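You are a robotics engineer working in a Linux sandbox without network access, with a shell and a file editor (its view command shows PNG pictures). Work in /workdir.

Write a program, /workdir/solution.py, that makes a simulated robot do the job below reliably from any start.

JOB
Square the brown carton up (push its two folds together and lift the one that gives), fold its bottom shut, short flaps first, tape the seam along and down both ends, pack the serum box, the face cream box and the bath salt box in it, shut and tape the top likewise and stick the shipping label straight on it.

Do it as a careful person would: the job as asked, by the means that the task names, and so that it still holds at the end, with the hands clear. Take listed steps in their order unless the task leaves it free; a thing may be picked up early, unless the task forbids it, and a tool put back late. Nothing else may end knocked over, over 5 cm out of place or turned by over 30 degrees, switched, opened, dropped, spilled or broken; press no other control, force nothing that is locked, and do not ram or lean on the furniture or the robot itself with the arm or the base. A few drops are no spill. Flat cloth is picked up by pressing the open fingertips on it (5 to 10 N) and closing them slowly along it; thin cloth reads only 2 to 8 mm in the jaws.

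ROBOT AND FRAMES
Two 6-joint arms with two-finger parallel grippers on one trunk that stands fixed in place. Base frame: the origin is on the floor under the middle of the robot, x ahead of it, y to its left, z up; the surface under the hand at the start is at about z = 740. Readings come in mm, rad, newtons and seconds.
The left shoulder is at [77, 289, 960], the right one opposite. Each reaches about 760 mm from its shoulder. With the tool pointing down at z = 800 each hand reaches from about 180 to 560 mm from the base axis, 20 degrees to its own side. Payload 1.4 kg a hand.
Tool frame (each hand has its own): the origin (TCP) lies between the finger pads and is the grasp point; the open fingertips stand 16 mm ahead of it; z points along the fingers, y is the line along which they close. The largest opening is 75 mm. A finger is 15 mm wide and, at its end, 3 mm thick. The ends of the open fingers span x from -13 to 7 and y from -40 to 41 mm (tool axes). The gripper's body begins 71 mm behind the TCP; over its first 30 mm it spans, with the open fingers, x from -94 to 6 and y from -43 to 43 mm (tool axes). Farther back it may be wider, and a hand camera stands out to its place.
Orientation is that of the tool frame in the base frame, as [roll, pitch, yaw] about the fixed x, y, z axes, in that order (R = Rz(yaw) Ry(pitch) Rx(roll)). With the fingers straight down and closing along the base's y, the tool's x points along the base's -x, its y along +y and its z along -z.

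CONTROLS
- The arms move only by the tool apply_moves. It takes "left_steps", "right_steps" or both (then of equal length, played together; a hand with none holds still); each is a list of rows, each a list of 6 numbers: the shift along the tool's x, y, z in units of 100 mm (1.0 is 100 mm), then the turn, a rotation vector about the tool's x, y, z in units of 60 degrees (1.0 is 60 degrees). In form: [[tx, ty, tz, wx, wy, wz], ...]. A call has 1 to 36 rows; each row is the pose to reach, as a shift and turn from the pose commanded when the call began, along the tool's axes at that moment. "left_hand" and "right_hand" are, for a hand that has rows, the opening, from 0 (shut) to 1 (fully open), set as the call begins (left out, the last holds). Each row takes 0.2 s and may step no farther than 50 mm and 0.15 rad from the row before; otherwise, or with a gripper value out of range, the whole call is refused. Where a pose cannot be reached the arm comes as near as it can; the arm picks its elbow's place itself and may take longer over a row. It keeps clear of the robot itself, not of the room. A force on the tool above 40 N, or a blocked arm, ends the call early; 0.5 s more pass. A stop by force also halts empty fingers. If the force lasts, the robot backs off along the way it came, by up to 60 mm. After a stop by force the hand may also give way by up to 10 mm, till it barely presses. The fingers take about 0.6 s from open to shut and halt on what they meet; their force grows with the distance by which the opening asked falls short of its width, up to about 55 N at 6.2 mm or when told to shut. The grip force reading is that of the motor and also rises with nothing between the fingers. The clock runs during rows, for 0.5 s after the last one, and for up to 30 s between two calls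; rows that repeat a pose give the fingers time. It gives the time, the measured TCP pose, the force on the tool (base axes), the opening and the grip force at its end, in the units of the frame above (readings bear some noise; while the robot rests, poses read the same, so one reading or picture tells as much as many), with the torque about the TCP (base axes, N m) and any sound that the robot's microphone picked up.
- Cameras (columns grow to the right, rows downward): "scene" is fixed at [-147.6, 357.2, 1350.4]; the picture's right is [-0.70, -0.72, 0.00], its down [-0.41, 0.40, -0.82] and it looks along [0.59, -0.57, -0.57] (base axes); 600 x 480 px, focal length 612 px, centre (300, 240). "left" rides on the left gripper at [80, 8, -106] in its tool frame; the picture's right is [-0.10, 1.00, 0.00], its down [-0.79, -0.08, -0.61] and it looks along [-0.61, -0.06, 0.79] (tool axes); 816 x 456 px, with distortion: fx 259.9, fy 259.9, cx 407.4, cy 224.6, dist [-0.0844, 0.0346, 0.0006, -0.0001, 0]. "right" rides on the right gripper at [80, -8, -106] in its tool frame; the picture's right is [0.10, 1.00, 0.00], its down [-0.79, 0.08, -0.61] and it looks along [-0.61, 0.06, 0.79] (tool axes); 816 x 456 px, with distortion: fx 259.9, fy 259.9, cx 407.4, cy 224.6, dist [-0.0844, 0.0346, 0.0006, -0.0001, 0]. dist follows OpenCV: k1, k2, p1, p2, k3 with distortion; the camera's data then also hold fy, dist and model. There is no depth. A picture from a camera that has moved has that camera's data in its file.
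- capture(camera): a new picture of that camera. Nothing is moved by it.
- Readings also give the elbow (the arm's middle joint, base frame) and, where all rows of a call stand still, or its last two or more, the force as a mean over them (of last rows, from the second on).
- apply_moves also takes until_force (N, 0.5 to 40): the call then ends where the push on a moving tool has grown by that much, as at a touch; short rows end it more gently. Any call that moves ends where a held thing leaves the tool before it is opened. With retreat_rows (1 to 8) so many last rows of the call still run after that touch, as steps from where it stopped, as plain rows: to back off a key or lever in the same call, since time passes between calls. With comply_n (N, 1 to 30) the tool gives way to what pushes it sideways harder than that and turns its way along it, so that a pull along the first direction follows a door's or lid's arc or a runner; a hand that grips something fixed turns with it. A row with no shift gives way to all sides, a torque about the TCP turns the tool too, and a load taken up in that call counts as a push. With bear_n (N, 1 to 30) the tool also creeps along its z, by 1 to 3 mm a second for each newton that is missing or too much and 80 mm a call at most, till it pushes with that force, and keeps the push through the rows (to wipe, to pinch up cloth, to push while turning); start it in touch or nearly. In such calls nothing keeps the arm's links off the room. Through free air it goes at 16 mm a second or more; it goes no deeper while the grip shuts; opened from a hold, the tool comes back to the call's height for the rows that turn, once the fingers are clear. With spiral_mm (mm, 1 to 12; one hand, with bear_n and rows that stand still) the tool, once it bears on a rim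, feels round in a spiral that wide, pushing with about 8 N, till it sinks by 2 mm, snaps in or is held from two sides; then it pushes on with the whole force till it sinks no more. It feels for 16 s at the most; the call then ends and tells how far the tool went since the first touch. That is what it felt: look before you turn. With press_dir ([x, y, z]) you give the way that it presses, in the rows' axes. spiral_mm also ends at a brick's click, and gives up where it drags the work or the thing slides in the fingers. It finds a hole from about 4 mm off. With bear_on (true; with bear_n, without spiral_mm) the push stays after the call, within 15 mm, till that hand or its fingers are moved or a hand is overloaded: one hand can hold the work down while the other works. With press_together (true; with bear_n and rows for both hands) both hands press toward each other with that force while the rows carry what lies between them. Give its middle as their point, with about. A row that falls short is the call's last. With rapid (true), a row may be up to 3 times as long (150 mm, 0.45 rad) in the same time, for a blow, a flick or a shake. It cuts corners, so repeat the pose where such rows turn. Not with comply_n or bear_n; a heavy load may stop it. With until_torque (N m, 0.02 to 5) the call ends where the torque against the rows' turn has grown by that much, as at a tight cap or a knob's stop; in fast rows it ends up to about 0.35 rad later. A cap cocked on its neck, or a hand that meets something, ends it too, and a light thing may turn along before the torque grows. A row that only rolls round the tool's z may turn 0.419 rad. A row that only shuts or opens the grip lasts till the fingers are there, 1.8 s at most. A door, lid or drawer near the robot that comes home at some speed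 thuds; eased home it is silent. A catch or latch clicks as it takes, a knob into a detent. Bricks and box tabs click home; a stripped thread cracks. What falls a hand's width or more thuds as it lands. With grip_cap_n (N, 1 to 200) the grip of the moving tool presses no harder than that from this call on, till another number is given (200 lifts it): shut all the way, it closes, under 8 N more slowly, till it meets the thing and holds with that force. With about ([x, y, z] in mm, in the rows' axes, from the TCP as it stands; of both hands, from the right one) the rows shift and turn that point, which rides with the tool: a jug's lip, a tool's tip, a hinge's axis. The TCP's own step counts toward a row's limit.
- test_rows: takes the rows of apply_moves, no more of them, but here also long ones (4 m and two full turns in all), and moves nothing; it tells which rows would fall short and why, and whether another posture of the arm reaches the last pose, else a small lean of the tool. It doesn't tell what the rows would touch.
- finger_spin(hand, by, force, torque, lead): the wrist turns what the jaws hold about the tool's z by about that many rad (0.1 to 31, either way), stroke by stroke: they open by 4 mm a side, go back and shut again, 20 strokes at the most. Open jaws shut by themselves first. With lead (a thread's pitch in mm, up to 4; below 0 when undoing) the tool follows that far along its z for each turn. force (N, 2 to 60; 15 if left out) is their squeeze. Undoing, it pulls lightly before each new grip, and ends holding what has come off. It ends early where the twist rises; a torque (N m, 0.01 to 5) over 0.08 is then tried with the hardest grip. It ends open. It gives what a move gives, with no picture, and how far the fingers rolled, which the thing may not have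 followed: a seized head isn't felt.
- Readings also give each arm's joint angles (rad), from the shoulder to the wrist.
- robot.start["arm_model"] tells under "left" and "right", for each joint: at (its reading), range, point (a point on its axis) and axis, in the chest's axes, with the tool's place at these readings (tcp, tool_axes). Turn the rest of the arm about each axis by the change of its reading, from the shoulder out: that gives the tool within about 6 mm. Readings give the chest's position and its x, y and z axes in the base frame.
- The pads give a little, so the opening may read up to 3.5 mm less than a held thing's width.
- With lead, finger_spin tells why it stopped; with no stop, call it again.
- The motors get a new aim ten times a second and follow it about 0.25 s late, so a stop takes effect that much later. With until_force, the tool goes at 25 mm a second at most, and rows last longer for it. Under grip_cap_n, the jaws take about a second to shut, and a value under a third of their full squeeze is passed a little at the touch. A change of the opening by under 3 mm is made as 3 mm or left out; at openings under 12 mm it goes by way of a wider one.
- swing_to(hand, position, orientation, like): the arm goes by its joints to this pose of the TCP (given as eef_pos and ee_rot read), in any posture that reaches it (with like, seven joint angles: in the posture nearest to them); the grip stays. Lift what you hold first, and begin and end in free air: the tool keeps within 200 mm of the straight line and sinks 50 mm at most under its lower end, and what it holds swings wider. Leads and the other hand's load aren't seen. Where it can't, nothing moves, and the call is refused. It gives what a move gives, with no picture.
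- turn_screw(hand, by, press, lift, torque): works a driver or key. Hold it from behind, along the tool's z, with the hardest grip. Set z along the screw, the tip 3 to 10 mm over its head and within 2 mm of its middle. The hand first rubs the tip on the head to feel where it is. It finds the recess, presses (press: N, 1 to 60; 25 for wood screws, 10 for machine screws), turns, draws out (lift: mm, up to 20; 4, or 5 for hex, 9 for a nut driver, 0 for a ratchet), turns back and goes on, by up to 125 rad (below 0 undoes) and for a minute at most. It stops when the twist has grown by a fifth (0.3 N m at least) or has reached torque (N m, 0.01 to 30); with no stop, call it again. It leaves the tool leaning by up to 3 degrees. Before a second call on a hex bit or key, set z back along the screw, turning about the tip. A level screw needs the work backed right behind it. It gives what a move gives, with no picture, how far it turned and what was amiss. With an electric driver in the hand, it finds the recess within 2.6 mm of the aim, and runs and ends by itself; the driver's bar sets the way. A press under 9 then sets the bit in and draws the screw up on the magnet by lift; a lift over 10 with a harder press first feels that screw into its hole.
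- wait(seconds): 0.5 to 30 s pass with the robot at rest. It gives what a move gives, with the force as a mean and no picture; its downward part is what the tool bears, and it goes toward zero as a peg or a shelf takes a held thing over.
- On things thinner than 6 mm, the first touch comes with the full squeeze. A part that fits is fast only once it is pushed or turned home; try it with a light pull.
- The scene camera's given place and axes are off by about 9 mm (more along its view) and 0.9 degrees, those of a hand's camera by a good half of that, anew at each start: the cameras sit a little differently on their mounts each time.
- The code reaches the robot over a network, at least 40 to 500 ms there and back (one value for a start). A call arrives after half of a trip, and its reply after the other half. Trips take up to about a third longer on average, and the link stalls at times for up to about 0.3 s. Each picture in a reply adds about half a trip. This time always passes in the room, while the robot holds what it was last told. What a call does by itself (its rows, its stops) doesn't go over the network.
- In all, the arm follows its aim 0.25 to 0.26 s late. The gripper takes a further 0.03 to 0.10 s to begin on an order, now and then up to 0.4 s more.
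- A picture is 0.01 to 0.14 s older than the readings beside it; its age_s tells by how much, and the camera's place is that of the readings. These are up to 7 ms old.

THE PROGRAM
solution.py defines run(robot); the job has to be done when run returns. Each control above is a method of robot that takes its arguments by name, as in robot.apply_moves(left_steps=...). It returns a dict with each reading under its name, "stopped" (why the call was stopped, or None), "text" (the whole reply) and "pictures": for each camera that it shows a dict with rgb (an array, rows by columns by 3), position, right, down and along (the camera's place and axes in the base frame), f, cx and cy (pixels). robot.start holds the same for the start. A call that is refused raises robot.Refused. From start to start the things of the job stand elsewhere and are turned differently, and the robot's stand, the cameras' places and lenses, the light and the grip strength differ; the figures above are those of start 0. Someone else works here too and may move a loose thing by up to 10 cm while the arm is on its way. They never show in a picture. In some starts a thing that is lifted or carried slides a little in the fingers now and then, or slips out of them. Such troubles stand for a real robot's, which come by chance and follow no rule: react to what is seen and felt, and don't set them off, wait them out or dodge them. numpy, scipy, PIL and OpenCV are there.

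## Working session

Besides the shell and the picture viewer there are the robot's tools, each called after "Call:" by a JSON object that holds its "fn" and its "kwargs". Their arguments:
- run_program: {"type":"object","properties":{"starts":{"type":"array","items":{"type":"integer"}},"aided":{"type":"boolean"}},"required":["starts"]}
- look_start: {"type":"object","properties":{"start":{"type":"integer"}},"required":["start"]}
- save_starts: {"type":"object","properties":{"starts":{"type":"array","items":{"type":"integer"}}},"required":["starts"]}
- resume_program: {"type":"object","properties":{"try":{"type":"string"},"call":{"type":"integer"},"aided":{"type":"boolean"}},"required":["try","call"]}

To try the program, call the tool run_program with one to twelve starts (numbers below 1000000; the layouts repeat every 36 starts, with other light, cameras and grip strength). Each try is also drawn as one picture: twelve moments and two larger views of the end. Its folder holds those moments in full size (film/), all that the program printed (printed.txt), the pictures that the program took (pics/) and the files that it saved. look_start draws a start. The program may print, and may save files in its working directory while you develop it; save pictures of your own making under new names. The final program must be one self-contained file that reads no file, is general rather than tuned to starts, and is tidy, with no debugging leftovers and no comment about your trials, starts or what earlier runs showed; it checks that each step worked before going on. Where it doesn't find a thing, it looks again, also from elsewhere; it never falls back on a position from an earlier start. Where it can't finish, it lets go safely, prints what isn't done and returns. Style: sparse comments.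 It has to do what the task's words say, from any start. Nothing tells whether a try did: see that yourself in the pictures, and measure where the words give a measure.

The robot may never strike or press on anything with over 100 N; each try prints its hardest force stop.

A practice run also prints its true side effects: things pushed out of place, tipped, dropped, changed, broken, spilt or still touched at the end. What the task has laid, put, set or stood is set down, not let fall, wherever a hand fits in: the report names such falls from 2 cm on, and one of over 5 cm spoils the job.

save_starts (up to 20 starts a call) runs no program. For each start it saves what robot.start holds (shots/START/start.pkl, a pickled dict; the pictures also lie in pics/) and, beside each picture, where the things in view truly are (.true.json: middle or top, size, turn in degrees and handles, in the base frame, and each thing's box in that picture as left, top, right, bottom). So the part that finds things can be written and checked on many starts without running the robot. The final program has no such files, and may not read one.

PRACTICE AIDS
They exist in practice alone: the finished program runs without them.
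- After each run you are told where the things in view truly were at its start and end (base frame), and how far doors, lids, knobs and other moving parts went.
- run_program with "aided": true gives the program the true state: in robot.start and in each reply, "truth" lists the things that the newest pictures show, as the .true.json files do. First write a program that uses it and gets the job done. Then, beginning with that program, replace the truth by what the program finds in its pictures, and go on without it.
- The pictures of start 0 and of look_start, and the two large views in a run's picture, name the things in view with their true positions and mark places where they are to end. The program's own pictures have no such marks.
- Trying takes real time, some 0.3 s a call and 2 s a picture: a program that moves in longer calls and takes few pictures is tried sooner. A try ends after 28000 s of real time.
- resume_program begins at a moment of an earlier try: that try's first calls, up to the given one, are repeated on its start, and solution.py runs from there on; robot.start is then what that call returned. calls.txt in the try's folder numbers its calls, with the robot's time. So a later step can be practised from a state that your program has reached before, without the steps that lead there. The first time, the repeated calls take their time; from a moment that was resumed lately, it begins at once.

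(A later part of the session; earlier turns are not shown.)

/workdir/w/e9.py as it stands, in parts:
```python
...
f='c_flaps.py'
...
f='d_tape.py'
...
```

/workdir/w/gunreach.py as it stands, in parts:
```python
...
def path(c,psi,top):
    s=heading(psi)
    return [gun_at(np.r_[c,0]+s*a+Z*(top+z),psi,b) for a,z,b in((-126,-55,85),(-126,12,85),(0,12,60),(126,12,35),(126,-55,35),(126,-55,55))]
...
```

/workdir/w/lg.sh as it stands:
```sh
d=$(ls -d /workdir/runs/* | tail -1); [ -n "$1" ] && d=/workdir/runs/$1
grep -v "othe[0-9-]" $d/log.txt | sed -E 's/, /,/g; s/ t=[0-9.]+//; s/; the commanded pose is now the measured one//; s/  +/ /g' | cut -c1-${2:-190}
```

View /workdir/runs/108_start170/film.png

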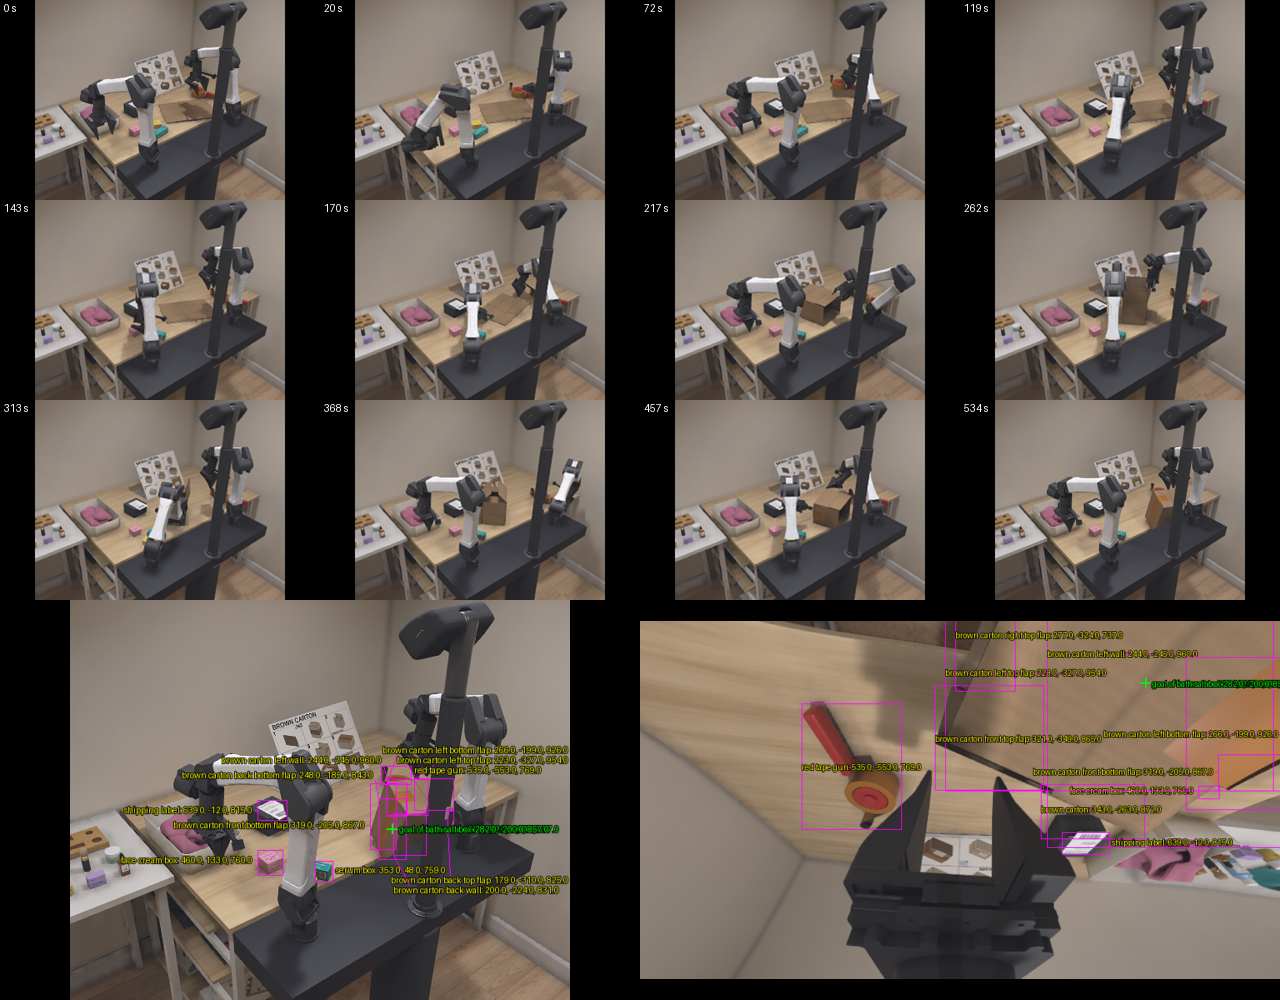

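```bash
cd /workdir; cat lib/f_turn.py; tail -62 runs/108_start170/calls.txt | cut -c1-110; ls runs/108_start170/pics | tail -22 | tr '\n' ' '
```

```text
from d_tape import *


# ---------------------------------------------------------------- turning and shifting the carton

MOVABLE = ("flat carton", *SIZES)
CORNERS = np.array([[x, y, z] for x in (-113.5, 113.5) for y in (-78.5, 78.5) for z in (-54, 126)])
STANDS = grid_of((452, 462, 476, 490), (-210, -232, -254, -276), (-45, -48, -52))
ROLLS = {ON_FLAPS: 90, ON_BOTTOM: 270}
PIVOT, SQUEEZE = np.array([0.0, 50.0, 6.0]), 5.0
# The carton's roll as it is laid over, how far ahead of its last place the pivot is then, and the push down.
LAYING = np.array([(90, -105, 0), (108, -105, 0.3), (128, -58, 1), (150, 8, 1), (165, 12, 0.3), (180, 0, 0.3)])


def rolled(yaw, roll):
    """The carton's axes; at a roll of 90 it stands bottom up, at 180 it lies open to the robot, at 270 it stands upright."""
    return rot(heading(yaw), -roll) @ frame(heading(yaw + 90), heading(yaw))


def pivot_stage(place, roll):
    return np.r_[place[:2] + (rolled(place[2], roll) @ PIVOT)[:2], place[2], roll]


def ground_balls(u0, u1, v0, v1, up=10.0):
    """Small spheres along the outline of a rectangle."""
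    P = pieces(rectangle(u0, u1, v0, v1, up))[0]
    return np.c_[P, np.full(len(P), 5.0)]


def tipping_grasps():
    """The grasps of the upper flap (first lean, skew, flip, aside) with which only the fingers touch the carton."""
    grid, c = grid_of((8, 16, 24, 34, 46), (-45, -30, -21, -12, 0, 12, 21, 30), (1, -1), (-18, 0, 18)), Carton(np.zeros(3), 0.0)
    R = rot(Y, grid[:, 1]) @ frame(-Z, -grid[:, 2:3] * X)
    balls = moved_balls(pose([0, 76.75, 58] + grid[:, 3:] * X, R), hand_balls(3))
    return grid[np.minimum(clearance(balls, [c.flap(k) for k in "LR"]), clearance(balls[:, PALM:], [c.flap("B")])) > 10]


TIPPING = tipping_grasps()


class Turner(Taper):
    def best_stand(self, rim):
        """The place of the standing carton at which both arms fold and tape it best."""
        def margin(p):
            c = Carton(p, rim, F=-10, B=-10)
            run = self.tape_run(c)
            return min(w.margin() for w in (*self.short_ways(c), self.long_ways(c, "B"), self.hold_ways(c, run), self.beside_ways(c, run)))

        places, self.places = self.places, {name: p for name, p in self.places.items() if name not in MOVABLE}
        gap = clearance(moved_balls(placed(STANDS), ground_balls(-114, 114, -79, 79)), self.things()) / 45
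        free = np.flatnonzero(gap > min(1, gap.max()) - 0.5)
        margins = np.minimum([margin(p) for p in STANDS[free]], gap[free])
        self.places = places
        trace('stand', rim, STANDS[free[margins.argmax()]], margins.max(), gap[free[margins.argmax()]])  #D
        return STANDS[free[margins.argmax()]]

    def tip_ways(self, place, rim, *but):
        """The hand's way from the upper flap of the lying carton: through the air, and then about the carton's foot."""
        first, skew, flip, aside = TIPPING.T
        foot = np.array([0, -78.5, TABLE + 50 - rim])
        start, end = (np.r_[(p[:2] + (rolled(p[2], roll) @ foot)[:2]), p[2]] for p, roll in ((place, 180), (self.stands[rim], 270)))
        keys, sag = [], 0.2 * first
        for roll, bend, share, lift in ((0, 0, 0, 0), (0, 0.7 * first, 0, 0), (first + 2 - sag / 2, sag / 2, 0.1, 22), (38, 1.25 * sag, 0.6, 32),
                                        (58 - sag, sag, 0.9, 26), (75 - sag, sag, 1, 12), (82 - sag / 2, sag / 2 - 4, 1, -1), (90, -10, 1, -1)):
            x, y, yaw = start + (end - start) * share
            K, D, H = (rolled(yaw, 180 + a + 0 * first) for a in (roll, roll + bend, np.maximum(roll + bend, first)))
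            R = rot(H[:, :, 1], skew) @ frame(-H[:, :, 2], -flip[:, None] * H[:, :, 0])
            T = pose([x, y, TABLE + lift] + K @ ([0, 76.75, 50.5] - foot) + 58 * D[:, :, 2] + aside[:, None] * K[:, :, 0], R)
            keys += [T] if keys else [T @ pose([0, 0, -55]), T]
        w = Ways(self.right, np.stack(keys, 1), 40)
        w.bonus -= (0.015 * first + 0.005 * np.abs(skew) + 0.005 * np.abs(aside))[w.index]
        return w.clear("room", self.room(*but), 25)

    def tip_up(self):
        """Takes the lying carton by its upper flap and stands it up, that flap on top."""
        c = self.carton
        T = self.tip_ways(c.state[:3], c.rim).best()
        self.approach_carton(lambda: self.reach("right", T[0], 46), ["right"])
        self.go(mm=15, right=T[1])
        self.grip("right", 30, 1, rows=3, right=T[1:3])
        self.show('gripped')  #D
        self.go(mm=16, rad=0.08, hold=1, right=[(K, 1.5 * Z) for K in T[3:6]])
        self.go(mm=14, rad=0.08, right=[(T[6], 1.5 * Z), T[7]])
        self.show('touches')  #D
        # A foot that has come down too far ahead bears the hand up.
        last = shifted(T[8], np.clip(2.5 * (self.right.at[2, 3] - T[7][2, 3] - 10), 0, 50) * heading(self.stand[2] + 90))
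        self.go(mm=12, rad=0.08, hold=1, right=(last, -3 * Z))
        self.show('stands')  #D
        self.carton, away = Carton(self.stand, c.rim), shifted(last @ pose([0, 0, -65]), (self.right.at - last)[2, 3] * Z)
        self.ungrip("right", 40, 3, right=last)
        self.go(mm=20, right=away)

    def lying_place(self, *but):
        """Where the carton can be laid down and taken up again."""
        P = grid_of(np.arange(max(self.edge + 135, 440), 545, 20), np.arange(-300, -110, 30), (-90, -78, -65))
        margin = np.minimum(clearance(moved_balls(placed(P), ground_balls(-125, 125, -140, 75)), self.things(*but)) / 30, 1.2)
        cost = np.linalg.norm(P - self.stands[ON_BOTTOM], axis=1) / 500
        for i in np.flatnonzero(margin > 0.5 * margin.max()):
            margin[i] = min(margin[i], self.tip_ways(P[i], ON_BOTTOM, *but).margin())
        trace('lying', P[np.argmax(margin - cost)], margin[np.argmax(margin - cost)])  #D
        return P[np.argmax(margin - cost)]

    def end_ways(self, c, stages):
        """Ways of the fingertips on both end walls of the shut carton, as it goes through stages of (the pivot's x and y, yaw, roll)."""
        stages = np.r_[[pivot_stage(c.state, ROLLS[c.rim])], stages]
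        yaws, rolls = stages[:, 2:].T
        R = rolled(yaws, rolls)
        P = np.c_[stages[:, :2], TABLE - ((CORNERS - PIVOT) @ R[:, 2].T).min(0)]
        walls = [box(p + K @ ([0, 0, 36] - PIVOT), K, [113.5, 85, 95]) for p, K in zip(P, R)]
        along, axis = np.interp(rolls, [90, 140, 180], [-0.6, 0.4, 0]), heading(yaws[-1])
        turns = np.array([rot(Z, k * (yaws - yaws[-1])) @ rot(axis, -a * along) for k in (1, 0.6) for a in (0, 20, 40)])
        ways = {}
        for h in HANDS:
            n = -SIDE[h] * heading(yaws)
            w = Ways(self.arms[h], fingertip_paths(P + 113.5 * n, n, turns, 0.2))
            w.margins["near"] = w.arm.solve(shifted(w.T[:, 0], 30 * n[0]))[1] / 0.25
            w.margins["corner"] = np.abs(dot(w.T[..., :3, 1], n)).min(1) / 0.4
            w.bonus += 0.6 * rotvec(w.T[:, 1, :3, :3] @ np.swapaxes(w.T[:, 3, :3, :3], 1, 2)) @ axis
            ways[h] = w.slope(walls, range(len(P)), 0.0 if np.ptp(rolls) else 0.15).clear("room", self.room(), 20)
        return ways

    def lead_ends(self, stages, pushes, after):
        """Pinches both end walls and takes the carton through the stages; after is what it should then be."""
        paths = {h: w.best() for h, w in self.end_ways(self.carton, stages).items()}
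        out = {h: -SIDE[h] * heading(np.r_[self.carton.yaw, stages[:, 2]]) for h in HANDS}
        near = {h: shifted(T[0], 30 * out[h][0]) for h, T in paths.items()}
        self.approach_carton(lambda: self.travel(self.around(), dict.fromkeys(HANDS, 0), **near), HANDS)
        self.go(mm=12, **{h: shifted(T[0], 3 * out[h][0]) for h, T in paths.items()})
        keys = {h: [(T, -SQUEEZE * n - p * Z) for T, n, p in zip(paths[h], out[h], [0, *pushes])] for h in HANDS}
        self.go(rows=4, hold=1, **{h: k[0] for h, k in keys.items()})
        self.show('pinch')  #D
        self.carton = after
        self.go(mm=16, hold=1, **{h: k[1:] for h, k in keys.items()})
        self.show('lying')  #D
        self.go(rows=3, **{h: [T[-1], shifted(T[-1], 30 * out[h][-1] + 10 * Z)] for h, T in paths.items()})

    def sliding(self, c):
        return np.linspace(*(pivot_stage(p, ROLLS[c.rim]) for p in (c.state, self.stand)), 4)[1:]

    def shift(self):
        """A shut carton has no flap to be taken by, so it is slid between the fingertips."""
        c = self.carton
        if not self.folded("FB", 72):
            return super().shift()
        self.lead_ends(self.sliding(c), [0.3] * 3, c.at(np.r_[self.stand, c.state[3:]]))

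    def end_margin(self, c, stages):
        return min(w.margin() for w in self.end_ways(c, stages).values())

    def tape_margin(self, c):
        """Taping turns the carton a little, and to turn it over the hands must then still reach its ends."""
        after = Sealed(c.state[:3] + 5 * Z, c.rim)
        return min(super().tape_margin(c), self.end_margin(after, self.sliding(after)) if c.rim == ON_FLAPS else 1.0)

    def lay_over(self, place):
        """Rolls the carton away from the robot onto its side; it swings between the fingertips."""
        stages = pivot_stage(place, 180) + np.c_[LAYING[:, 1:2] * heading(place[2] + 90), LAYING[:, 0] - 180]
        self.centre(lambda c: self.end_margin(c, stages))
        self.lead_ends(stages, LAYING[:, 2], Lying(place, ON_BOTTOM))

    def stand_up(self):
        lying = self.carton
        self.persist(self.tip_up, lambda: self.track(lying), lambda: not isinstance(self.carton, Lying))

    def turn_over(self):
        def review():
            views = self.track(Sealed(place, ON_FLAPS), Carton(place, ON_BOTTOM), Sealed(self.stands[ON_FLAPS], ON_FLAPS))
            # Only the tape tells a carton that has fallen back from one that has rolled on to its bottom.
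            if not isinstance(self.carton, Lying):
                c = Sealed(self.carton.state, ON_FLAPS)
                self.carton = Carton(c.state, ON_BOTTOM) if c.tape_shares(views)[0] < 0.4 else c

        place = self.lying_place()
        self.persist(lambda: self.lay_over(place), review, lambda: self.carton.rim == ON_BOTTOM)
        self.stand_up()
170 403.3 s apply_moves
171 405.4 s apply_moves
172 407.5 s apply_moves
173 409.9 s apply_moves
174 413.9 s apply_moves
175 415.8 s apply_moves
176 417.2 s apply_moves
177 422.1 s apply_moves
178 423.6 s apply_moves
179 430.2 s apply_moves
180 432.3 s apply_moves
181 433.3 s apply_moves
182 434.8 s apply_moves
183 436.0 s apply_moves
184 436.2 s capture
185 439.6 s apply_moves
186 439.7 s capture
187 439.9 s capture
188 445.5 s apply_moves
189 445.6 s capture
190 445.9 s capture
191 447.4 s apply_moves
192 449.0 s apply_moves
193 454.7 s apply_moves
194 456.6 s apply_moves
195 459.2 s apply_moves
196 459.3 s capture
197 459.5 s capture
198 462.9 s apply_moves
199 463.1 s capture
200 464.7 s apply_moves
201 467.7 s apply_moves
202 471.8 s apply_moves
203 474.2 s apply_moves
204 475.9 s apply_moves
205 477.3 s apply_moves
206 478.8 s apply_moves
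207 484.5 s apply_moves
208 484.6 s capture
209 484.8 s capture
210 491.2 s apply_moves
211 491.3 s capture
212 491.6 s capture
213 500.1 s apply_moves
214 500.3 s capture
215 500.5 s capture
216 509.6 s apply_moves
217 510.5 s swing_to
218 511.4 s swing_to
219 513.2 s apply_moves
220 518.6 s apply_moves
221 518.8 s capture
222 520.6 s apply_moves
223 522.4 s apply_moves
224 524.1 s apply_moves
225 525.7 s apply_moves
226 527.8 s apply_moves
227 528.8 s apply_moves
228 530.3 s apply_moves
229 531.5 s apply_moves
230 531.7 s capture
231 534.1 s apply_moves
229_left.json 229_left.png 230_right.json 230_right.png 232_right.json 232_right.png 242_left.json 242_left.png 243_right.json 243_right.png 245_left.json 245_left.png 246_right.json 246_right.png 248_left.json 248_left.png 249_right.json 249_right.png 256_right.json 256_right.png 265_right.json 265_right.png 
```

```bash
cd /workdir; ls runs/108_start170/pics/*.png | tail -20 | xargs -n1 basename | tr '\n' ' '; ls runs/108_start170/film; cat w/mont.py; python - <<'E'
import cv2,glob,numpy as np
F=sorted(glob.glob('/workdir/runs/108_start170/pics/*.png'))[-15:-3]
I=[cv2.putText(cv2.resize(cv2.imread(f),(544,304)),f.split('/')[-1],(5,20),0,.7,(0,255,0),2) for f in F]
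cv2.imwrite('/workdir/w/a.png',np.vstack([np.hstack(I[i:i+3]) for i in range(0,12,3)]))
E
```

```text
177_right.png 179_right.png 185_left.png 188_left.png 216_right.png 218_left.png 219_right.png 221_left.png 222_right.png 229_left.png 230_right.png 232_right.png 242_left.png 243_right.png 245_left.png 246_right.png 248_left.png 249_right.png 256_right.png 265_right.png 00_0s.png
01_20s.png
02_72s.png
03_119s.png
04_143s.png
05_170s.png
06_217s.png
07_262s.png
08_313s.png
09_368s.png
10_457s.png
11_534s.png
import sys, numpy as np, cv2
def mont(files, cols, out, scale=1.0, labels=None):
    ims=[cv2.imread(f) if isinstance(f,str) else f for f in files]
    ims=[cv2.resize(i,None,fx=scale,fy=scale,interpolation=cv2.INTER_AREA if scale<1 else cv2.INTER_CUBIC) for i in ims]
    h=max(i.shape[0] for i in ims); w=max(i.shape[1] for i in ims)
    rows=(len(ims)+cols-1)//cols
    M=np.zeros((rows*h,cols*w,3),np.uint8)
    for k,i in enumerate(ims):
        r,c=divmod(k,cols); M[r*h:r*h+i.shape[0],c*w:c*w+i.shape[1]]=i
        if labels: cv2.putText(M,str(labels[k]),(c*w+4,r*h+18),0,0.6,(0,255,0),2)
    cv2.imwrite(out,M)
if __name__=='__main__':
    out=sys.argv[1]; cols=int(sys.argv[2]); sc=float(sys.argv[3]); fs=sys.argv[4:]
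    mont(fs,cols,out,sc,[f.split('/')[-1].split('.')[0] for f in fs])
```

View /workdir/w/a.png

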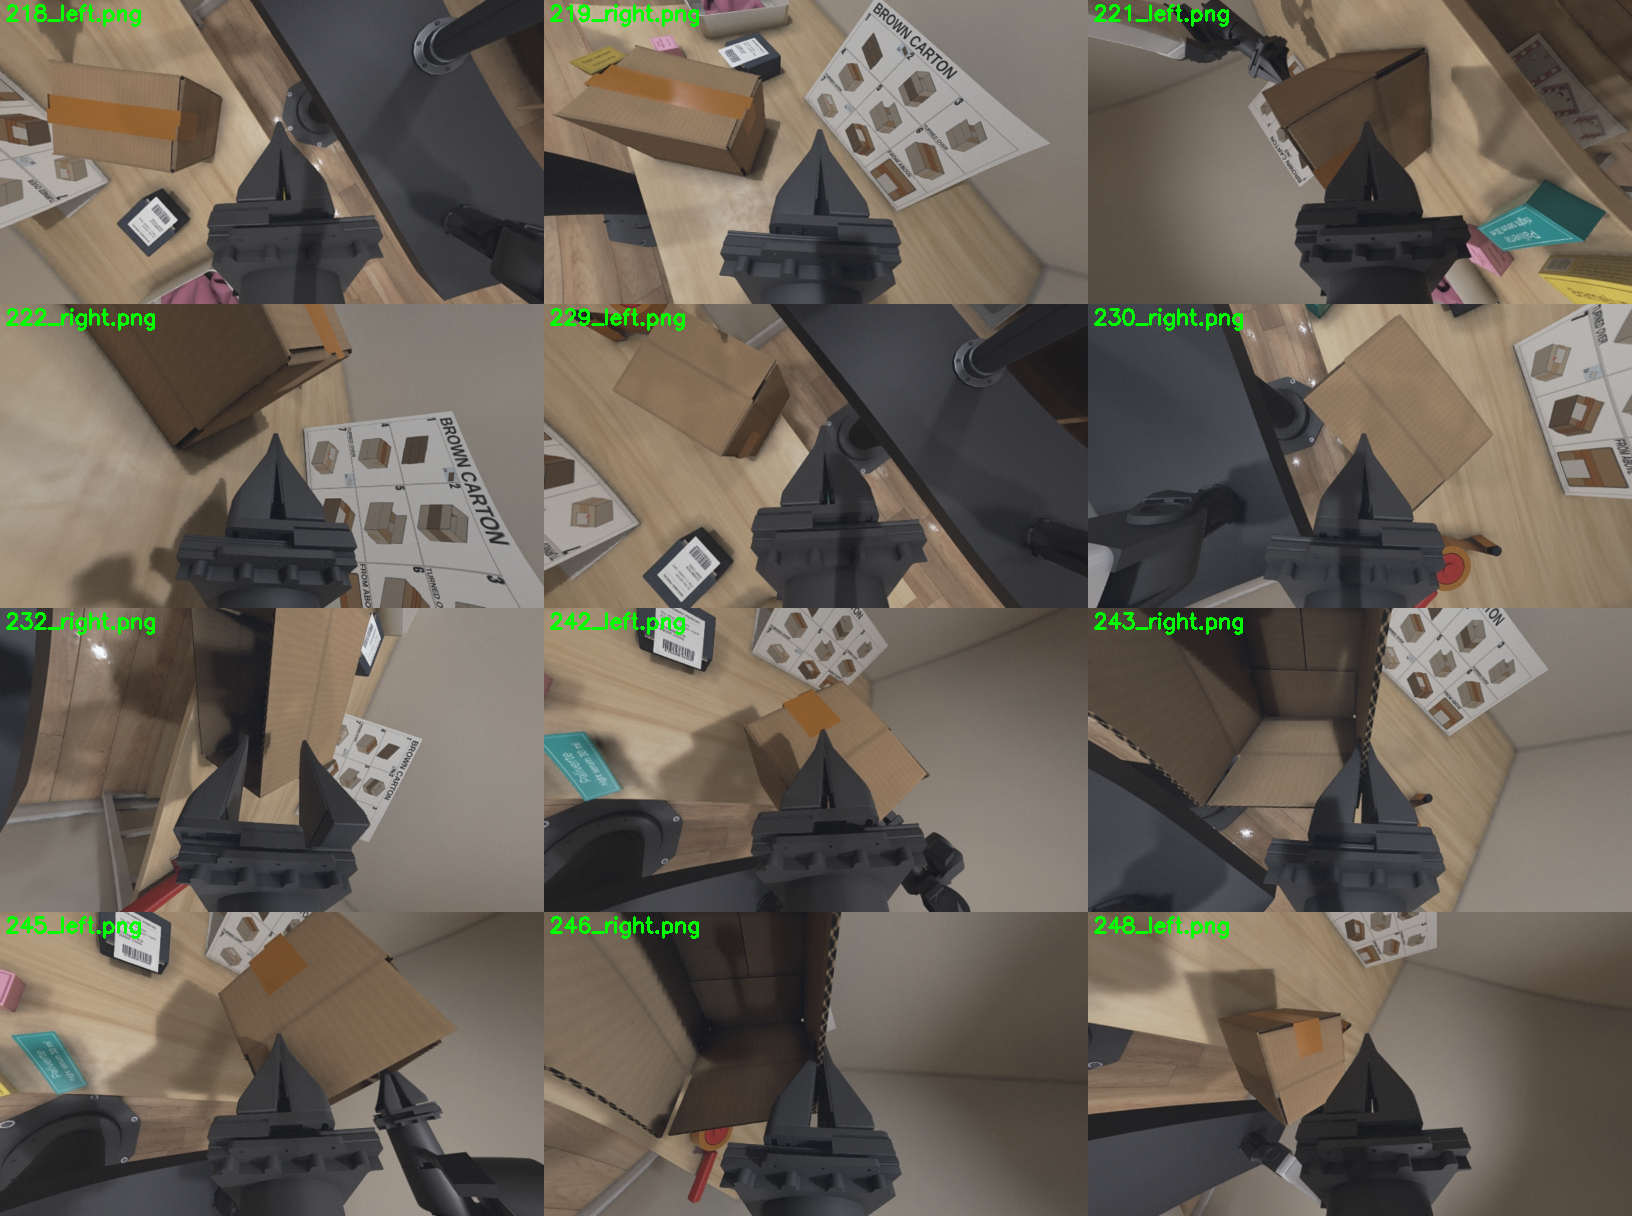

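```bash
cd /workdir; sed -n '/^class Robot\|^class Mover\|^class Bot\|def go(/,$p' lib/b_motion.py | sed -n 1,215p
```

```text
class Mover:
    def __init__(self, robot):
        self.robot, self.heard, self.berth = robot, "", 35.0
        self.arms = {h: Arm(h) for h in HANDS}
        self.left, self.right = self.arms["left"], self.arms["right"]
        self.rng = np.random.default_rng(0)
        self.note(robot.start)
        for arm in self.arms.values():
            arm.command, arm.aim = arm.read, arm.q

    def note(self, reply):
        for h, arm in self.arms.items():
            if h + "_eef_pos" in reply:
                arm.read = pose(reply[h + "_eef_pos"], Rotation.from_euler("xyz", reply[h + "_ee_rot"]).as_matrix())
                arm.q, arm.opening = np.delete(reply[h + "_joint angles"], 2), reply[h + "_opening"]
        return reply

    def call(self, name, **args):
        return self.note(getattr(self.robot, name)(**args))

    def play(self, paths, grips=None, hold=0, **options):
        """Runs lists of (joint readings, force) as rows."""
        grips = grips or {}
        paths = {h: paths.get(h) or [(self.arms[h].aim, self.arms[h].push)] for h in {*paths, *grips}}
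        if not paths:
            return
        count = max(map(len, paths.values())) + hold
        keys = {h: [self.arms[h].order(*p[min(i, len(p) - 1)]) for i in range(count)] for h, p in paths.items()}
        for h, width in grips.items():
            self.arms[h].width, self.arms[h].gripping = width, False
            options[h + "_hand"] = width / 75.0
        rows, resumes = self.rows(keys), 4
        while rows:
            steps = {}
            for h, p in rows.items():
                D = inv(self.arms[h].command) @ np.array(p[:36])
                steps[h + "_steps"] = np.c_[D[:, :3, 3] / 100, rotvec(D[:, :3, :3]) / (np.pi / 3)].tolist()
                self.arms[h].command = p[:36][-1]
            reply = self.call("apply_moves", **steps, **options)
            self.heard += "".join(line for line in reply["text"].splitlines() if line.startswith("heard"))
            if not reply["stopped"] and "out of reach" not in reply["text"]:
                rows = {h: p[36:] for h, p in rows.items() if p[36:]}
                continue
            # A stop resets the commands of both arms. A hand that only touched a thing may also be said to have lost it.
            lost = re.search(r"row (\d+) \((\w+) hand\): the held thing", reply["stopped"] or "")
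            if not (lost and resumes) or self.arms[lost[2]].gripping:
                self.berth += 12 * ("other arm" in reply["text"])
                self.settle()
                raise Stopped(reply["stopped"] or "a pose is out of reach")
            left = {h: p[min(int(lost[1]), len(p)) - 1:] for h, p in rows.items()}
            keys = {h: left.get(h) or [arm.command] * len(next(iter(left.values()))) for h, arm in self.arms.items()}
            self.resync()
            rows, resumes = self.rows({h: [blend(self.arms[h].command, p[0], 0.5)] + p for h, p in keys.items()}), resumes - 1

    def rows(self, keys):
        """The commands that lead through the keys in steps that are allowed."""
        limit = np.array([49.0, 0.148])
        legs = {h: list(zip([self.arms[h].command] + p, p)) for h, p in keys.items()}
        parts = np.max([[np.max(apart(*leg) / limit) for leg in p] for p in legs.values()], 0).astype(int) + 1
        return {h: [blend(*leg, (j + 1) / n) for leg, n in zip(p, parts) for j in range(n)] for h, p in legs.items()}

    def resync(self):
        """Sets the arms' commands to where they stand."""
        for arm in self.arms.values():
            arm.command = arm.read
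            with contextlib.suppress(self.robot.Refused):
                self.call("swing_to", hand=arm.hand, position=arm.read[:3, 3].tolist(), like=np.insert(arm.q, 2, 0.0).tolist(),
                          orientation=Rotation.from_matrix(arm.read[:3, :3]).as_euler("xyz").tolist())

    def settle(self):
        self.resync()
        for arm in self.arms.values():
            arm.aim, arm.push, arm.play = arm.q, NO_FORCE, np.zeros(6)

    def grip(self, hand, force, hold, **goal):
        self.go(grips={hand: 0}, hold=hold, options=dict(grip_cap_n=force), **goal)
        self.arms[hand].gripping = True
        return self.arms[hand].opening

    def ungrip(self, hand, opening, hold, **goal):
        self.go(grips={hand: opening}, hold=hold, options=dict(grip_cap_n=200), **goal)

    def go(self, mm=35.0, rad=0.12, rows=1, grips=None, hold=0, options=None, **goals):
        """Straight moves, in step for both hands, through lists of poses or of (pose, force)."""
        legs = {}
        for h, G in goals.items():
            G = [g if isinstance(g, tuple) else (g, NO_FORCE) for g in (G if isinstance(G, list) else [G])]
            legs[h] = [(self.arms[h].goal, self.arms[h].push)] + G
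        paths = {h: [] for h in legs}
        for i in range(max(map(len, legs.values()), default=1) - 1):
            moving = {h: L[i:i + 2] for h, L in legs.items() if i + 1 < len(L)}
            n = max([rows] + [int(np.ceil(np.max(apart(a[0], b[0]) / np.array([mm, rad])))) for a, b in moving.values()])
            for h, ((A, f), (B, g)) in moving.items():
                for s in np.arange(1, n + 1) / n:
                    paths[h].append((self.arms[h].solve(blend(A, B, s))[0], f + (g - f) * s))
        self.play(paths, grips, hold, **(options or {}))

    def curve(self, arm, goal, boxes, other, opening, margin=25.0):
        """A joint-space curve to goal that keeps off the boxes and the other arm, and how badly it fails to."""
        s = np.linspace(0, 1, 25)[:, None]
        line, bows = arm.aim + s * (goal - arm.aim), np.c_[3 * s * (1 - s) ** 2, 3 * s * s * (1 - s)]

        def gaps(Q):
            B, own = arm.balls(Q, opening), arm.reckoned(Q, opening)
            gap = np.minimum(clearance(B, boxes), trunk_gap(own) + 10)
            return B, gap if other is None else np.minimum(gap, ball_gap(own, other) - self.berth)

        ends, end_gaps = gaps(line[[0, -1]])

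        def cost(bend):
            Q = np.clip(line + bows @ bend, np.minimum(Q_LO + .05, line), np.maximum(Q_HI - .05, line))
            Q[..., 2] = np.maximum(Q[..., 2], np.minimum(0.55, line[:, 2]))
            B, gap = gaps(Q)
            away = [np.linalg.norm(B[..., ::6, :3] - e[::6, :3], axis=-1).min(-1) for e in ends]
            need = np.minimum(margin, np.minimum(end_gaps[0] + 0.15 * away[0], end_gaps[1] + 0.15 * away[1]) - 2)
            T = fk(arm.hand, Q)
            mm, rad = apart(T[..., 1:, :, :], T[..., :-1, :, :])
            short = np.maximum(need - gap, 0)
            return np.maximum(mm / 45, rad / 0.14).sum(-1) + short.sum(-1) + 2 * short.max(-1), short.max(-1), Q

        best = [c[0] for c in cost(np.zeros((1, 2, 6)))]
        for attempt in range(4):
            if best[1] < 4 + 2 * attempt:
                break
            mean, spread = np.zeros((2, 6)), np.full((2, 6), 0.3 + 0.15 * attempt)
            for _ in range(7):
                bend = mean + spread * self.rng.standard_normal((40, 2, 6))
                bend[0] = mean
                total, short, Q = cost(bend)
                elite = np.argsort(total)[:6]
                mean, spread = bend[elite].mean(0), 0.5 * spread + 0.4 * bend[elite].std(0)
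                if total[elite[0]] < best[0]:
                    best = [total[elite[0]], short[elite[0]], Q[elite[0]]]
        return best[2], best[1]

    def travel(self, boxes, grips=None, **goals):
        """Free moves round the obstacles, of both hands at once where they can pass each other."""
        grips = grips or {}
        wide = {h: max(arm.width, grips.get(h, 0)) for h, arm in self.arms.items()}
        goal = {h: self.arms[h].solve(T)[0] for h, T in goals.items()}
        shape = lambda h, q: self.arms[h].reckoned(q, wide[h])
        if len(goal) == 2:
            plan = {h: self.curve(self.arms[h], goal[h], boxes, None, wide[h]) for h in HANDS}
            gap = ball_gap(*(shape(h, plan[h][0]) for h in HANDS))
            if gap.min() < min(self.berth + 23, gap[0] - 2, gap[-1] - 2):
                first = max(HANDS, key=lambda h: ball_gap(shape(h, plan[h][0]), shape(OTHER[h], self.arms[OTHER[h]].aim)).min())
                for h in (first, OTHER[first]):
                    self.travel(boxes, {k: v for k, v in grips.items() if k == h}, **{h: goals[h]})
                return
        else:
            plan = {h: self.curve(self.arms[h], goal[h], boxes, shape(OTHER[h], self.arms[OTHER[h]].aim), wide[h]) for h in goal}
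        if max(short for _, short in plan.values()) > 18:
            raise Failed("no free way for the arm")
        steps = [apart(T[1:], T[:-1]) for T in (fk(h, Q) for h, (Q, _) in plan.items())]
        time = np.r_[0, np.cumsum(np.max([np.maximum(mm / 45, rad / 0.135) for mm, rad in steps], 0) + 1e-6)]
        when = np.linspace(0, time[-1], int(time[-1]) + 2)[1:]
        paths = {h: [(q, NO_FORCE) for q in np.array([np.interp(when, time, c) for c in Q.T]).T] for h, (Q, _) in plan.items()}
        # Fingers that may still be round something shut only when they are away.
        late = {h: g for h, g in grips.items() if g < self.arms[h].width and clearance(self.arms[h].balls(self.arms[h].q)[:4], boxes) < 8}
        self.play(paths, {h: g for h, g in grips.items() if h not in late})
        self.play({}, late, 2)
```

```bash
cd /workdir; grep -h -E "touches|stands \||gripped \|" runs/10[137]_start*/log.txt | grep -v gun | sed -E 's/\| l p=[^|]*//; s/t=[0-9.]+ //' | awk '{printf "%s %s %s %s %s %s   ", $2,$5,$6,$7,$8,(NR%3?"":"\n")}' | head -80 | cut -c1-200 | tail -50
```

```text
   gripped p=[326,-371,946] e=[12,-3,20]/5 W=[2,0,-5] o=3.6    touches p=[490,-252,1011] e=[9,-1,8]/4 W=[-1,1,-2] o=2.9    stands p=[518,-221,980] e=[6,-1,6]/3 W=[-1,1,-4] o=2.9 
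   gripped p=[403,-306,951] e=[16,-1,25]/6 W=[1,0,-4] o=6.3    touches p=[484,-252,932] e=[1,1,2]/1 W=[0,0,0] o=2.9    stands p=[500,-239,911] e=[-5,-4,11]/1 W=[2,2,-7] o=2.9 
   gripped p=[322,-118,931] e=[6,-1,13]/4 W=[-2,0,-4] o=3.1    touches p=[464,-180,1007] e=[4,-1,7]/2 W=[0,0,-1] o=2.9    stands p=[494,-150,977] e=[5,2,3]/2 W=[-1,0,-3] o=2.9 
   gripped p=[407,-270,934] e=[8,2,16]/4 W=[-1,0,-3] o=2.9    touches p=[508,-192,934] e=[1,-1,7]/1 W=[0,1,-2] o=2.9    stands p=[522,-174,902] e=[-2,-2,2]/1 W=[0,1,-4] o=2.9 
   gripped p=[371,-297,948] e=[17,1,22]/6 W=[-4,0,-1] o=3.6    touches p=[483,-196,1011] e=[5,-1,8]/2 W=[0,1,-2] o=3.2    stands p=[519,-165,979] e=[7,0,6]/3 W=[-1,0,-4] o=3.2 
   gripped p=[397,-276,957] e=[19,1,31]/7 W=[2,0,-6] o=4.0    touches p=[519,-203,935] e=[2,2,5]/1 W=[0,0,-1] o=2.8    stands p=[532,-187,910] e=[-5,-2,11]/1 W=[2,1,-7] o=2.8 
   gripped p=[332,-365,946] e=[13,-2,20]/5 W=[0,0,-4] o=4.7    touches p=[490,-251,1011] e=[10,0,8]/3 W=[-1,1,-2] o=2.9    stands p=[519,-220,979] e=[7,0,5]/3 W=[-1,1,-4] o=3.1 
   gripped p=[412,-309,958] e=[22,-3,31]/8 W=[-1,0,-4] o=3.9    touches p=[481,-249,932] e=[2,0,1]/1 W=[0,0,0] o=2.9    stands p=[496,-234,906] e=[-4,-5,6]/1 W=[1,2,-6] o=2.9 
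   gripped p=[330,-173,949] e=[14,6,22]/6 W=[1,0,-4] o=3.1    touches p=[480,-189,1009] e=[2,6,6]/2 W=[0,-1,-2] o=2.9    stands p=[510,-163,979] e=[-1,3,5]/1 W=[1,0,-4] o=2.9 
   gripped p=[367,-299,955] e=[18,3,29]/7 W=[0,-1,-6] o=3.1    touches p=[519,-203,934] e=[2,2,3]/1 W=[0,0,-1] o=2.9    stands p=[533,-188,904] e=[-5,-3,4]/2 W=[1,2,-5] o=2.9 
   gripped p=[351,-308,948] e=[13,-1,22]/5 W=[2,0,-6] o=4.3    touches p=[486,-230,1010] e=[5,0,8]/2 W=[-1,1,-2] o=2.9    stands p=[520,-201,981] e=[6,0,7]/2 W=[-1,1,-5] o=2.9 
   gripped p=[382,-305,936] e=[8,1,17]/4 W=[0,-1,-4] o=2.9    touches p=[506,-223,931] e=[1,2,4]/1 W=[0,0,-1] o=2.9    stands p=[522,-212,902] e=[-1,-5,2]/2 W=[1,2,-4] o=2.9 
   gripped p=[409,-137,914] e=[4,2,8]/2 W=[-2,0,-2] o=3.1    touches p=[478,-176,1002] e=[3,-1,6]/2 W=[0,1,-1] o=3.1    stands p=[501,-155,979] e=[1,-3,6]/2 W=[0,1,-5] o=3.1 
   gripped p=[417,-244,958] e=[19,3,32]/7 W=[2,1,-6] o=3.4    touches p=[516,-182,935] e=[-1,1,4]/1 W=[0,0,-1] o=2.7    stands p=[533,-167,908] e=[-4,-4,8]/2 W=[1,2,-6] o=2.7 
   gripped p=[356,-256,951] e=[16,3,25]/6 W=[2,0,-5] o=6.0    touches p=[471,-193,1007] e=[3,1,4]/2 W=[0,0,-1] o=3.0    stands p=[498,-165,981] e=[-2,-2,7]/1 W=[0,1,-5] o=3.0 
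   gripped p=[380,-280,923] e=[3,2,11]/2 W=[-1,-1,-3] o=2.9    touches p=[521,-200,930] e=[1,1,4]/1 W=[0,0,-1] o=2.9    stands p=[535,-187,901] e=[-2,-2,2]/1 W=[0,1,-4] o=2.9 
   gripped p=[333,-262,945] e=[16,0,19]/5 W=[-6,-1,1] o=5.7    touches p=[470,-235,1009] e=[2,4,6]/2 W=[-1,-1,-2] o=3.1    stands p=[500,-209,988] e=[-2,0,14]/1 W=[1,1,-7] o=3.1 
   gripped p=[351,-318,941] e=[10,3,15]/4 W=[-1,-1,-4] o=7.7    touches p=[491,-227,932] e=[1,1,1]/1 W=[-1,0,0] o=2.9    stands p=[510,-212,907] e=[-2,-3,8]/1 W=[1,2,-6] o=2.9 
   gripped p=[326,-328,943] e=[11,0,17]/5 W=[0,0,-4] o=3.6    touches p=[461,-223,1011] e=[6,3,8]/3 W=[-1,0,-2] o=2.9    stands p=[489,-198,981] e=[2,-4,7]/2 W=[0,1,-5] o=2.9 
   gripped p=[398,-309,959] e=[22,-2,33]/8 W=[-1,0,-5] o=3.1    touches p=[483,-249,934] e=[4,0,3]/1 W=[0,0,-1] o=2.7    stands p=[498,-234,907] e=[-1,-5,7]/1 W=[1,2,-6] o=2.9 
   gripped p=[323,-340,943] e=[11,-2,17]/5 W=[0,0,-4] o=6.6    touches p=[471,-236,1008] e=[4,3,6]/2 W=[-1,0,-2] o=2.9    stands p=[499,-209,984] e=[0,-2,11]/2 W=[0,1,-6] o=2.9 
   gripped p=[360,-148,921] e=[2,-3,9]/3 W=[-1,1,-2] o=3.1    touches p=[474,-200,999] e=[1,-1,0]/1 W=[-1,0,0] o=2.7    stands p=[501,-175,971] e=[1,-1,-2]/2 W=[-1,1,-2] o=2.7 
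   gripped p=[417,-272,955] e=[18,4,29]/7 W=[0,0,-5] o=5.1    touches p=[517,-224,934] e=[-1,3,3]/0 W=[0,0,-1] o=2.7    stands p=[530,-208,913] e=[-7,-1,13]/1 W=[2,1,-8] o=3.1 
   gripped p=[342,-260,948] e=[15,0,22]/6 W=[0,0,-4] o=3.5    touches p=[469,-235,1009] e=[0,4,6]/2 W=[0,-1,-2] o=3.0    stands p=[499,-209,978] e=[-3,1,5]/1 W=[1,0,-5] o=3.0 
   gripped p=[362,-328,936] e=[8,2,17]/4 W=[-2,-2,-4] o=3.0    touches p=[509,-239,932] e=[5,0,4]/2 W=[-1,0,-1] o=2.8    stands p=[523,-225,904] e=[0,-2,4]/1 W=[0,1,-4] o=3.0 
   gripped p=[325,-327,944] e=[12,-1,18]/5 W=[0,0,-4] o=4.6    touches p=[461,-224,1009] e=[6,2,6]/2 W=[-1,0,-2] o=2.9    stands p=[490,-196,979] e=[4,-1,6]/2 W=[0,1,-5] o=2.9 
   gripped p=[330,-368,946] e=[13,-3,20]/5 W=[0,0,-4] o=5.7    touches p=[488,-251,1011] e=[8,0,8]/3 W=[-1,0,-2] o=2.9    stands p=[516,-222,985] e=[4,-2,11]/3 W=[0,1,-6] o=2.9 
   gripped p=[421,-304,957] e=[20,-2,31]/8 W=[0,1,-5] o=4.4    touches p=[482,-248,932] e=[3,1,1]/1 W=[0,0,0] o=2.9    stands p=[496,-233,910] e=[-3,-4,11]/1 W=[1,2,-7] o=2.9 
   gripped p=[429,-167,937] e=[9,1,19]/4 W=[1,0,-3] o=3.4    touches p=[469,-176,1007] e=[-1,3,6]/1 W=[0,0,-2] o=3.1    stands p=[496,-148,978] e=[-3,4,4]/2 W=[0,-1,-4] o=3.1 
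   gripped p=[401,-283,933] e=[9,1,15]/4 W=[-1,-1,-2] o=2.9    touches p=[512,-199,935] e=[7,4,8]/2 W=[-1,0,-2] o=2.9    stands p=[520,-189,905] e=[-3,-4,6]/1 W=[0,1,-5] o=2.9 
   gripped p=[327,-214,943] e=[9,2,17]/5 W=[1,0,-5] o=7.0    touches p=[459,-178,1011] e=[2,3,8]/2 W=[0,-1,-2] o=3.0    stands p=[488,-151,979] e=[-1,1,6]/1 W=[1,0,-5] o=3.0 
   gripped p=[389,-270,934] e=[9,0,16]/3 W=[-1,0,-3] o=3.0    touches p=[506,-187,935] e=[0,4,7]/1 W=[0,0,-2] o=3.0    stands p=[521,-176,901] e=[-4,-4,1]/2 W=[0,2,-3] o=3.0 
   gripped p=[444,-296,953] e=[18,2,26]/6 W=[-1,0,-3] o=3.5    touches p=[472,-193,1012] e=[4,2,9]/2 W=[0,0,-2] o=2.9    stands p=[503,-165,982] e=[1,0,8]/1 W=[1,0,-5] o=2.9 
   gripped p=[386,-262,938] e=[9,3,19]/4 W=[0,0,-4] o=3.1    touches p=[506,-188,934] e=[-1,2,6]/1 W=[0,0,-2] o=2.8    stands p=[522,-177,904] e=[-3,-5,4]/1 W=[1,1,-5] o=2.9 
   gripped p=[452,-231,938] e=[11,2,19]/5 W=[-2,0,-2] o=3.0    touches p=[476,-212,1007] e=[4,2,6]/2 W=[0,0,-2] o=3.0    stands p=[506,-185,979] e=[4,2,5]/1 W=[0,0,-4] o=3.0 
   gripped p=[425,-284,949] e=[16,3,23]/6 W=[-2,-1,-3] o=6.7    touches p=[519,-202,934] e=[2,3,4]/1 W=[0,0,-1] o=3.0    stands p=[532,-188,915] e=[-5,-3,15]/1 W=[2,1,-8] o=3.0 
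   gripped p=[377,-271,946] e=[13,2,20]/5 W=[0,0,-4] o=4.5    touches p=[475,-197,1010] e=[7,-2,7]/3 W=[-1,1,-2] o=3.0    stands p=[508,-166,977] e=[6,-1,4]/2 W=[-1,1,-4] o=3.0 
   gripped p=[399,-255,934] e=[8,1,15]/4 W=[0,0,-3] o=3.0    touches p=[505,-178,933] e=[0,3,5]/1 W=[0,0,-1] o=3.0    stands p=[520,-166,897] e=[-3,-3,-2]/2 W=[0,1,-2] o=3.0 
   gripped p=[409,-84,938] e=[8,4,19]/4 W=[2,1,-3] o=3.1    touches p=[470,-212,1003] e=[-2,2,3]/1 W=[0,0,-1] o=2.9    stands p=[503,-186,971] e=[1,1,-3]/0 W=[-1,0,-2] o=2.9 
   gripped p=[412,-245,958] e=[19,5,32]/8 W=[1,0,-6] o=3.6    touches p=[514,-182,933] e=[-3,1,2]/0 W=[0,0,-1] o=2.9    stands p=[534,-164,907] e=[-3,-1,7]/1 W=[0,1,-5] o=2.9 
   gripped p=[343,-207,948] e=[14,5,22]/6 W=[0,-1,-3] o=2.9    touches p=[471,-191,1010] e=[3,3,7]/2 W=[0,-1,-2] o=2.9    stands p=[500,-160,977] e=[1,2,3]/1 W=[0,0,-4] o=2.9 
   gripped p=[399,-286,935] e=[9,0,17]/4 W=[0,-1,-4] o=3.1    touches p=[510,-202,934] e=[3,2,6]/2 W=[-1,0,-2] o=2.9    stands p=[523,-192,903] e=[-2,-5,3]/1 W=[1,2,-4] o=2.9 
   gripped p=[425,-211,938] e=[10,3,19]/4 W=[-1,0,-2] o=3.2    touches p=[485,-228,1006] e=[1,0,6]/1 W=[0,0,-2] o=2.9    stands p=[515,-199,974] e=[2,2,1]/1 W=[-1,0,-3] o=2.9 
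   gripped p=[416,-274,956] e=[19,3,29]/7 W=[0,0,-5] o=4.1    touches p=[518,-203,934] e=[1,2,4]/1 W=[0,0,-1] o=2.9    stands p=[533,-188,909] e=[-4,-4,10]/1 W=[1,2,-6] o=2.9 
   gripped p=[396,-149,950] e=[14,5,23]/5 W=[1,0,-4] o=3.0    touches p=[472,-214,1011] e=[3,3,8]/2 W=[0,-1,-2] o=2.9    stands p=[502,-186,980] e=[1,2,6]/1 W=[0,0,-5] o=2.9 
   gripped p=[391,-253,958] e=[19,4,32]/7 W=[1,0,-6] o=3.8    touches p=[515,-205,932] e=[-2,0,1]/0 W=[0,0,0] o=2.9    stands p=[535,-189,908] e=[-2,-4,9]/2 W=[1,2,-6] o=2.9 
   gripped p=[335,-275,948] e=[15,-1,22]/5 W=[-1,0,-3] o=6.9    touches p=[473,-237,1008] e=[4,2,5]/2 W=[-1,0,-2] o=3.0    stands p=[503,-211,981] e=[1,-1,8]/1 W=[0,1,-5] o=3.0 
   gripped p=[321,-327,942] e=[10,0,16]/5 W=[0,0,-4] o=5.1    touches p=[462,-224,1010] e=[7,2,7]/3 W=[-1,0,-2] o=2.9    stands p=[488,-197,978] e=[2,-3,5]/2 W=[-1,1,-5] o=2.9 
   gripped p=[331,-300,948] e=[13,-1,22]/6 W=[0,0,-6] o=4.4    touches p=[485,-249,935] e=[4,1,4]/1 W=[-1,0,-1] o=2.8    stands p=[498,-236,905] e=[-4,-4,6]/1 W=[1,1,-5] o=2.8 
   
```

```bash
cd /workdir; cat > solution.py <<'E'
import sys; sys.path.insert(0,'/workdir/lib')
from dev import *
def run(robot):
    def tell(tag,r,cams=('scene','right')):
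        print(tag,r['right_eef_pos'],r['right_ee_rot'],r['right_opening'],r['right_contact_force'],r['right_joint angles'])
        T={}
        for c in cams: T.update({t['name']:t for t in robot.capture(camera=c).get('truth',[])})
        for k,t in T.items():
            if k=='brown carton' or 'top flap' in k: print('  ',k,{a:b for a,b in t.items() if a in('centre','yaw','tilt','now','pivot','axis')})
    tell('stands',robot.start,('scene','left','right'))
    z=[[0]*6]
    tell('open',robot.apply_moves(right_steps=z*4,right_hand=40/75,grip_cap_n=200))
    tell('away',robot.apply_moves(right_steps=[[0,0,-.65*k/4,0,0,0] for k in (1,2,3,4)]))
E
```

```text
(no output)
```

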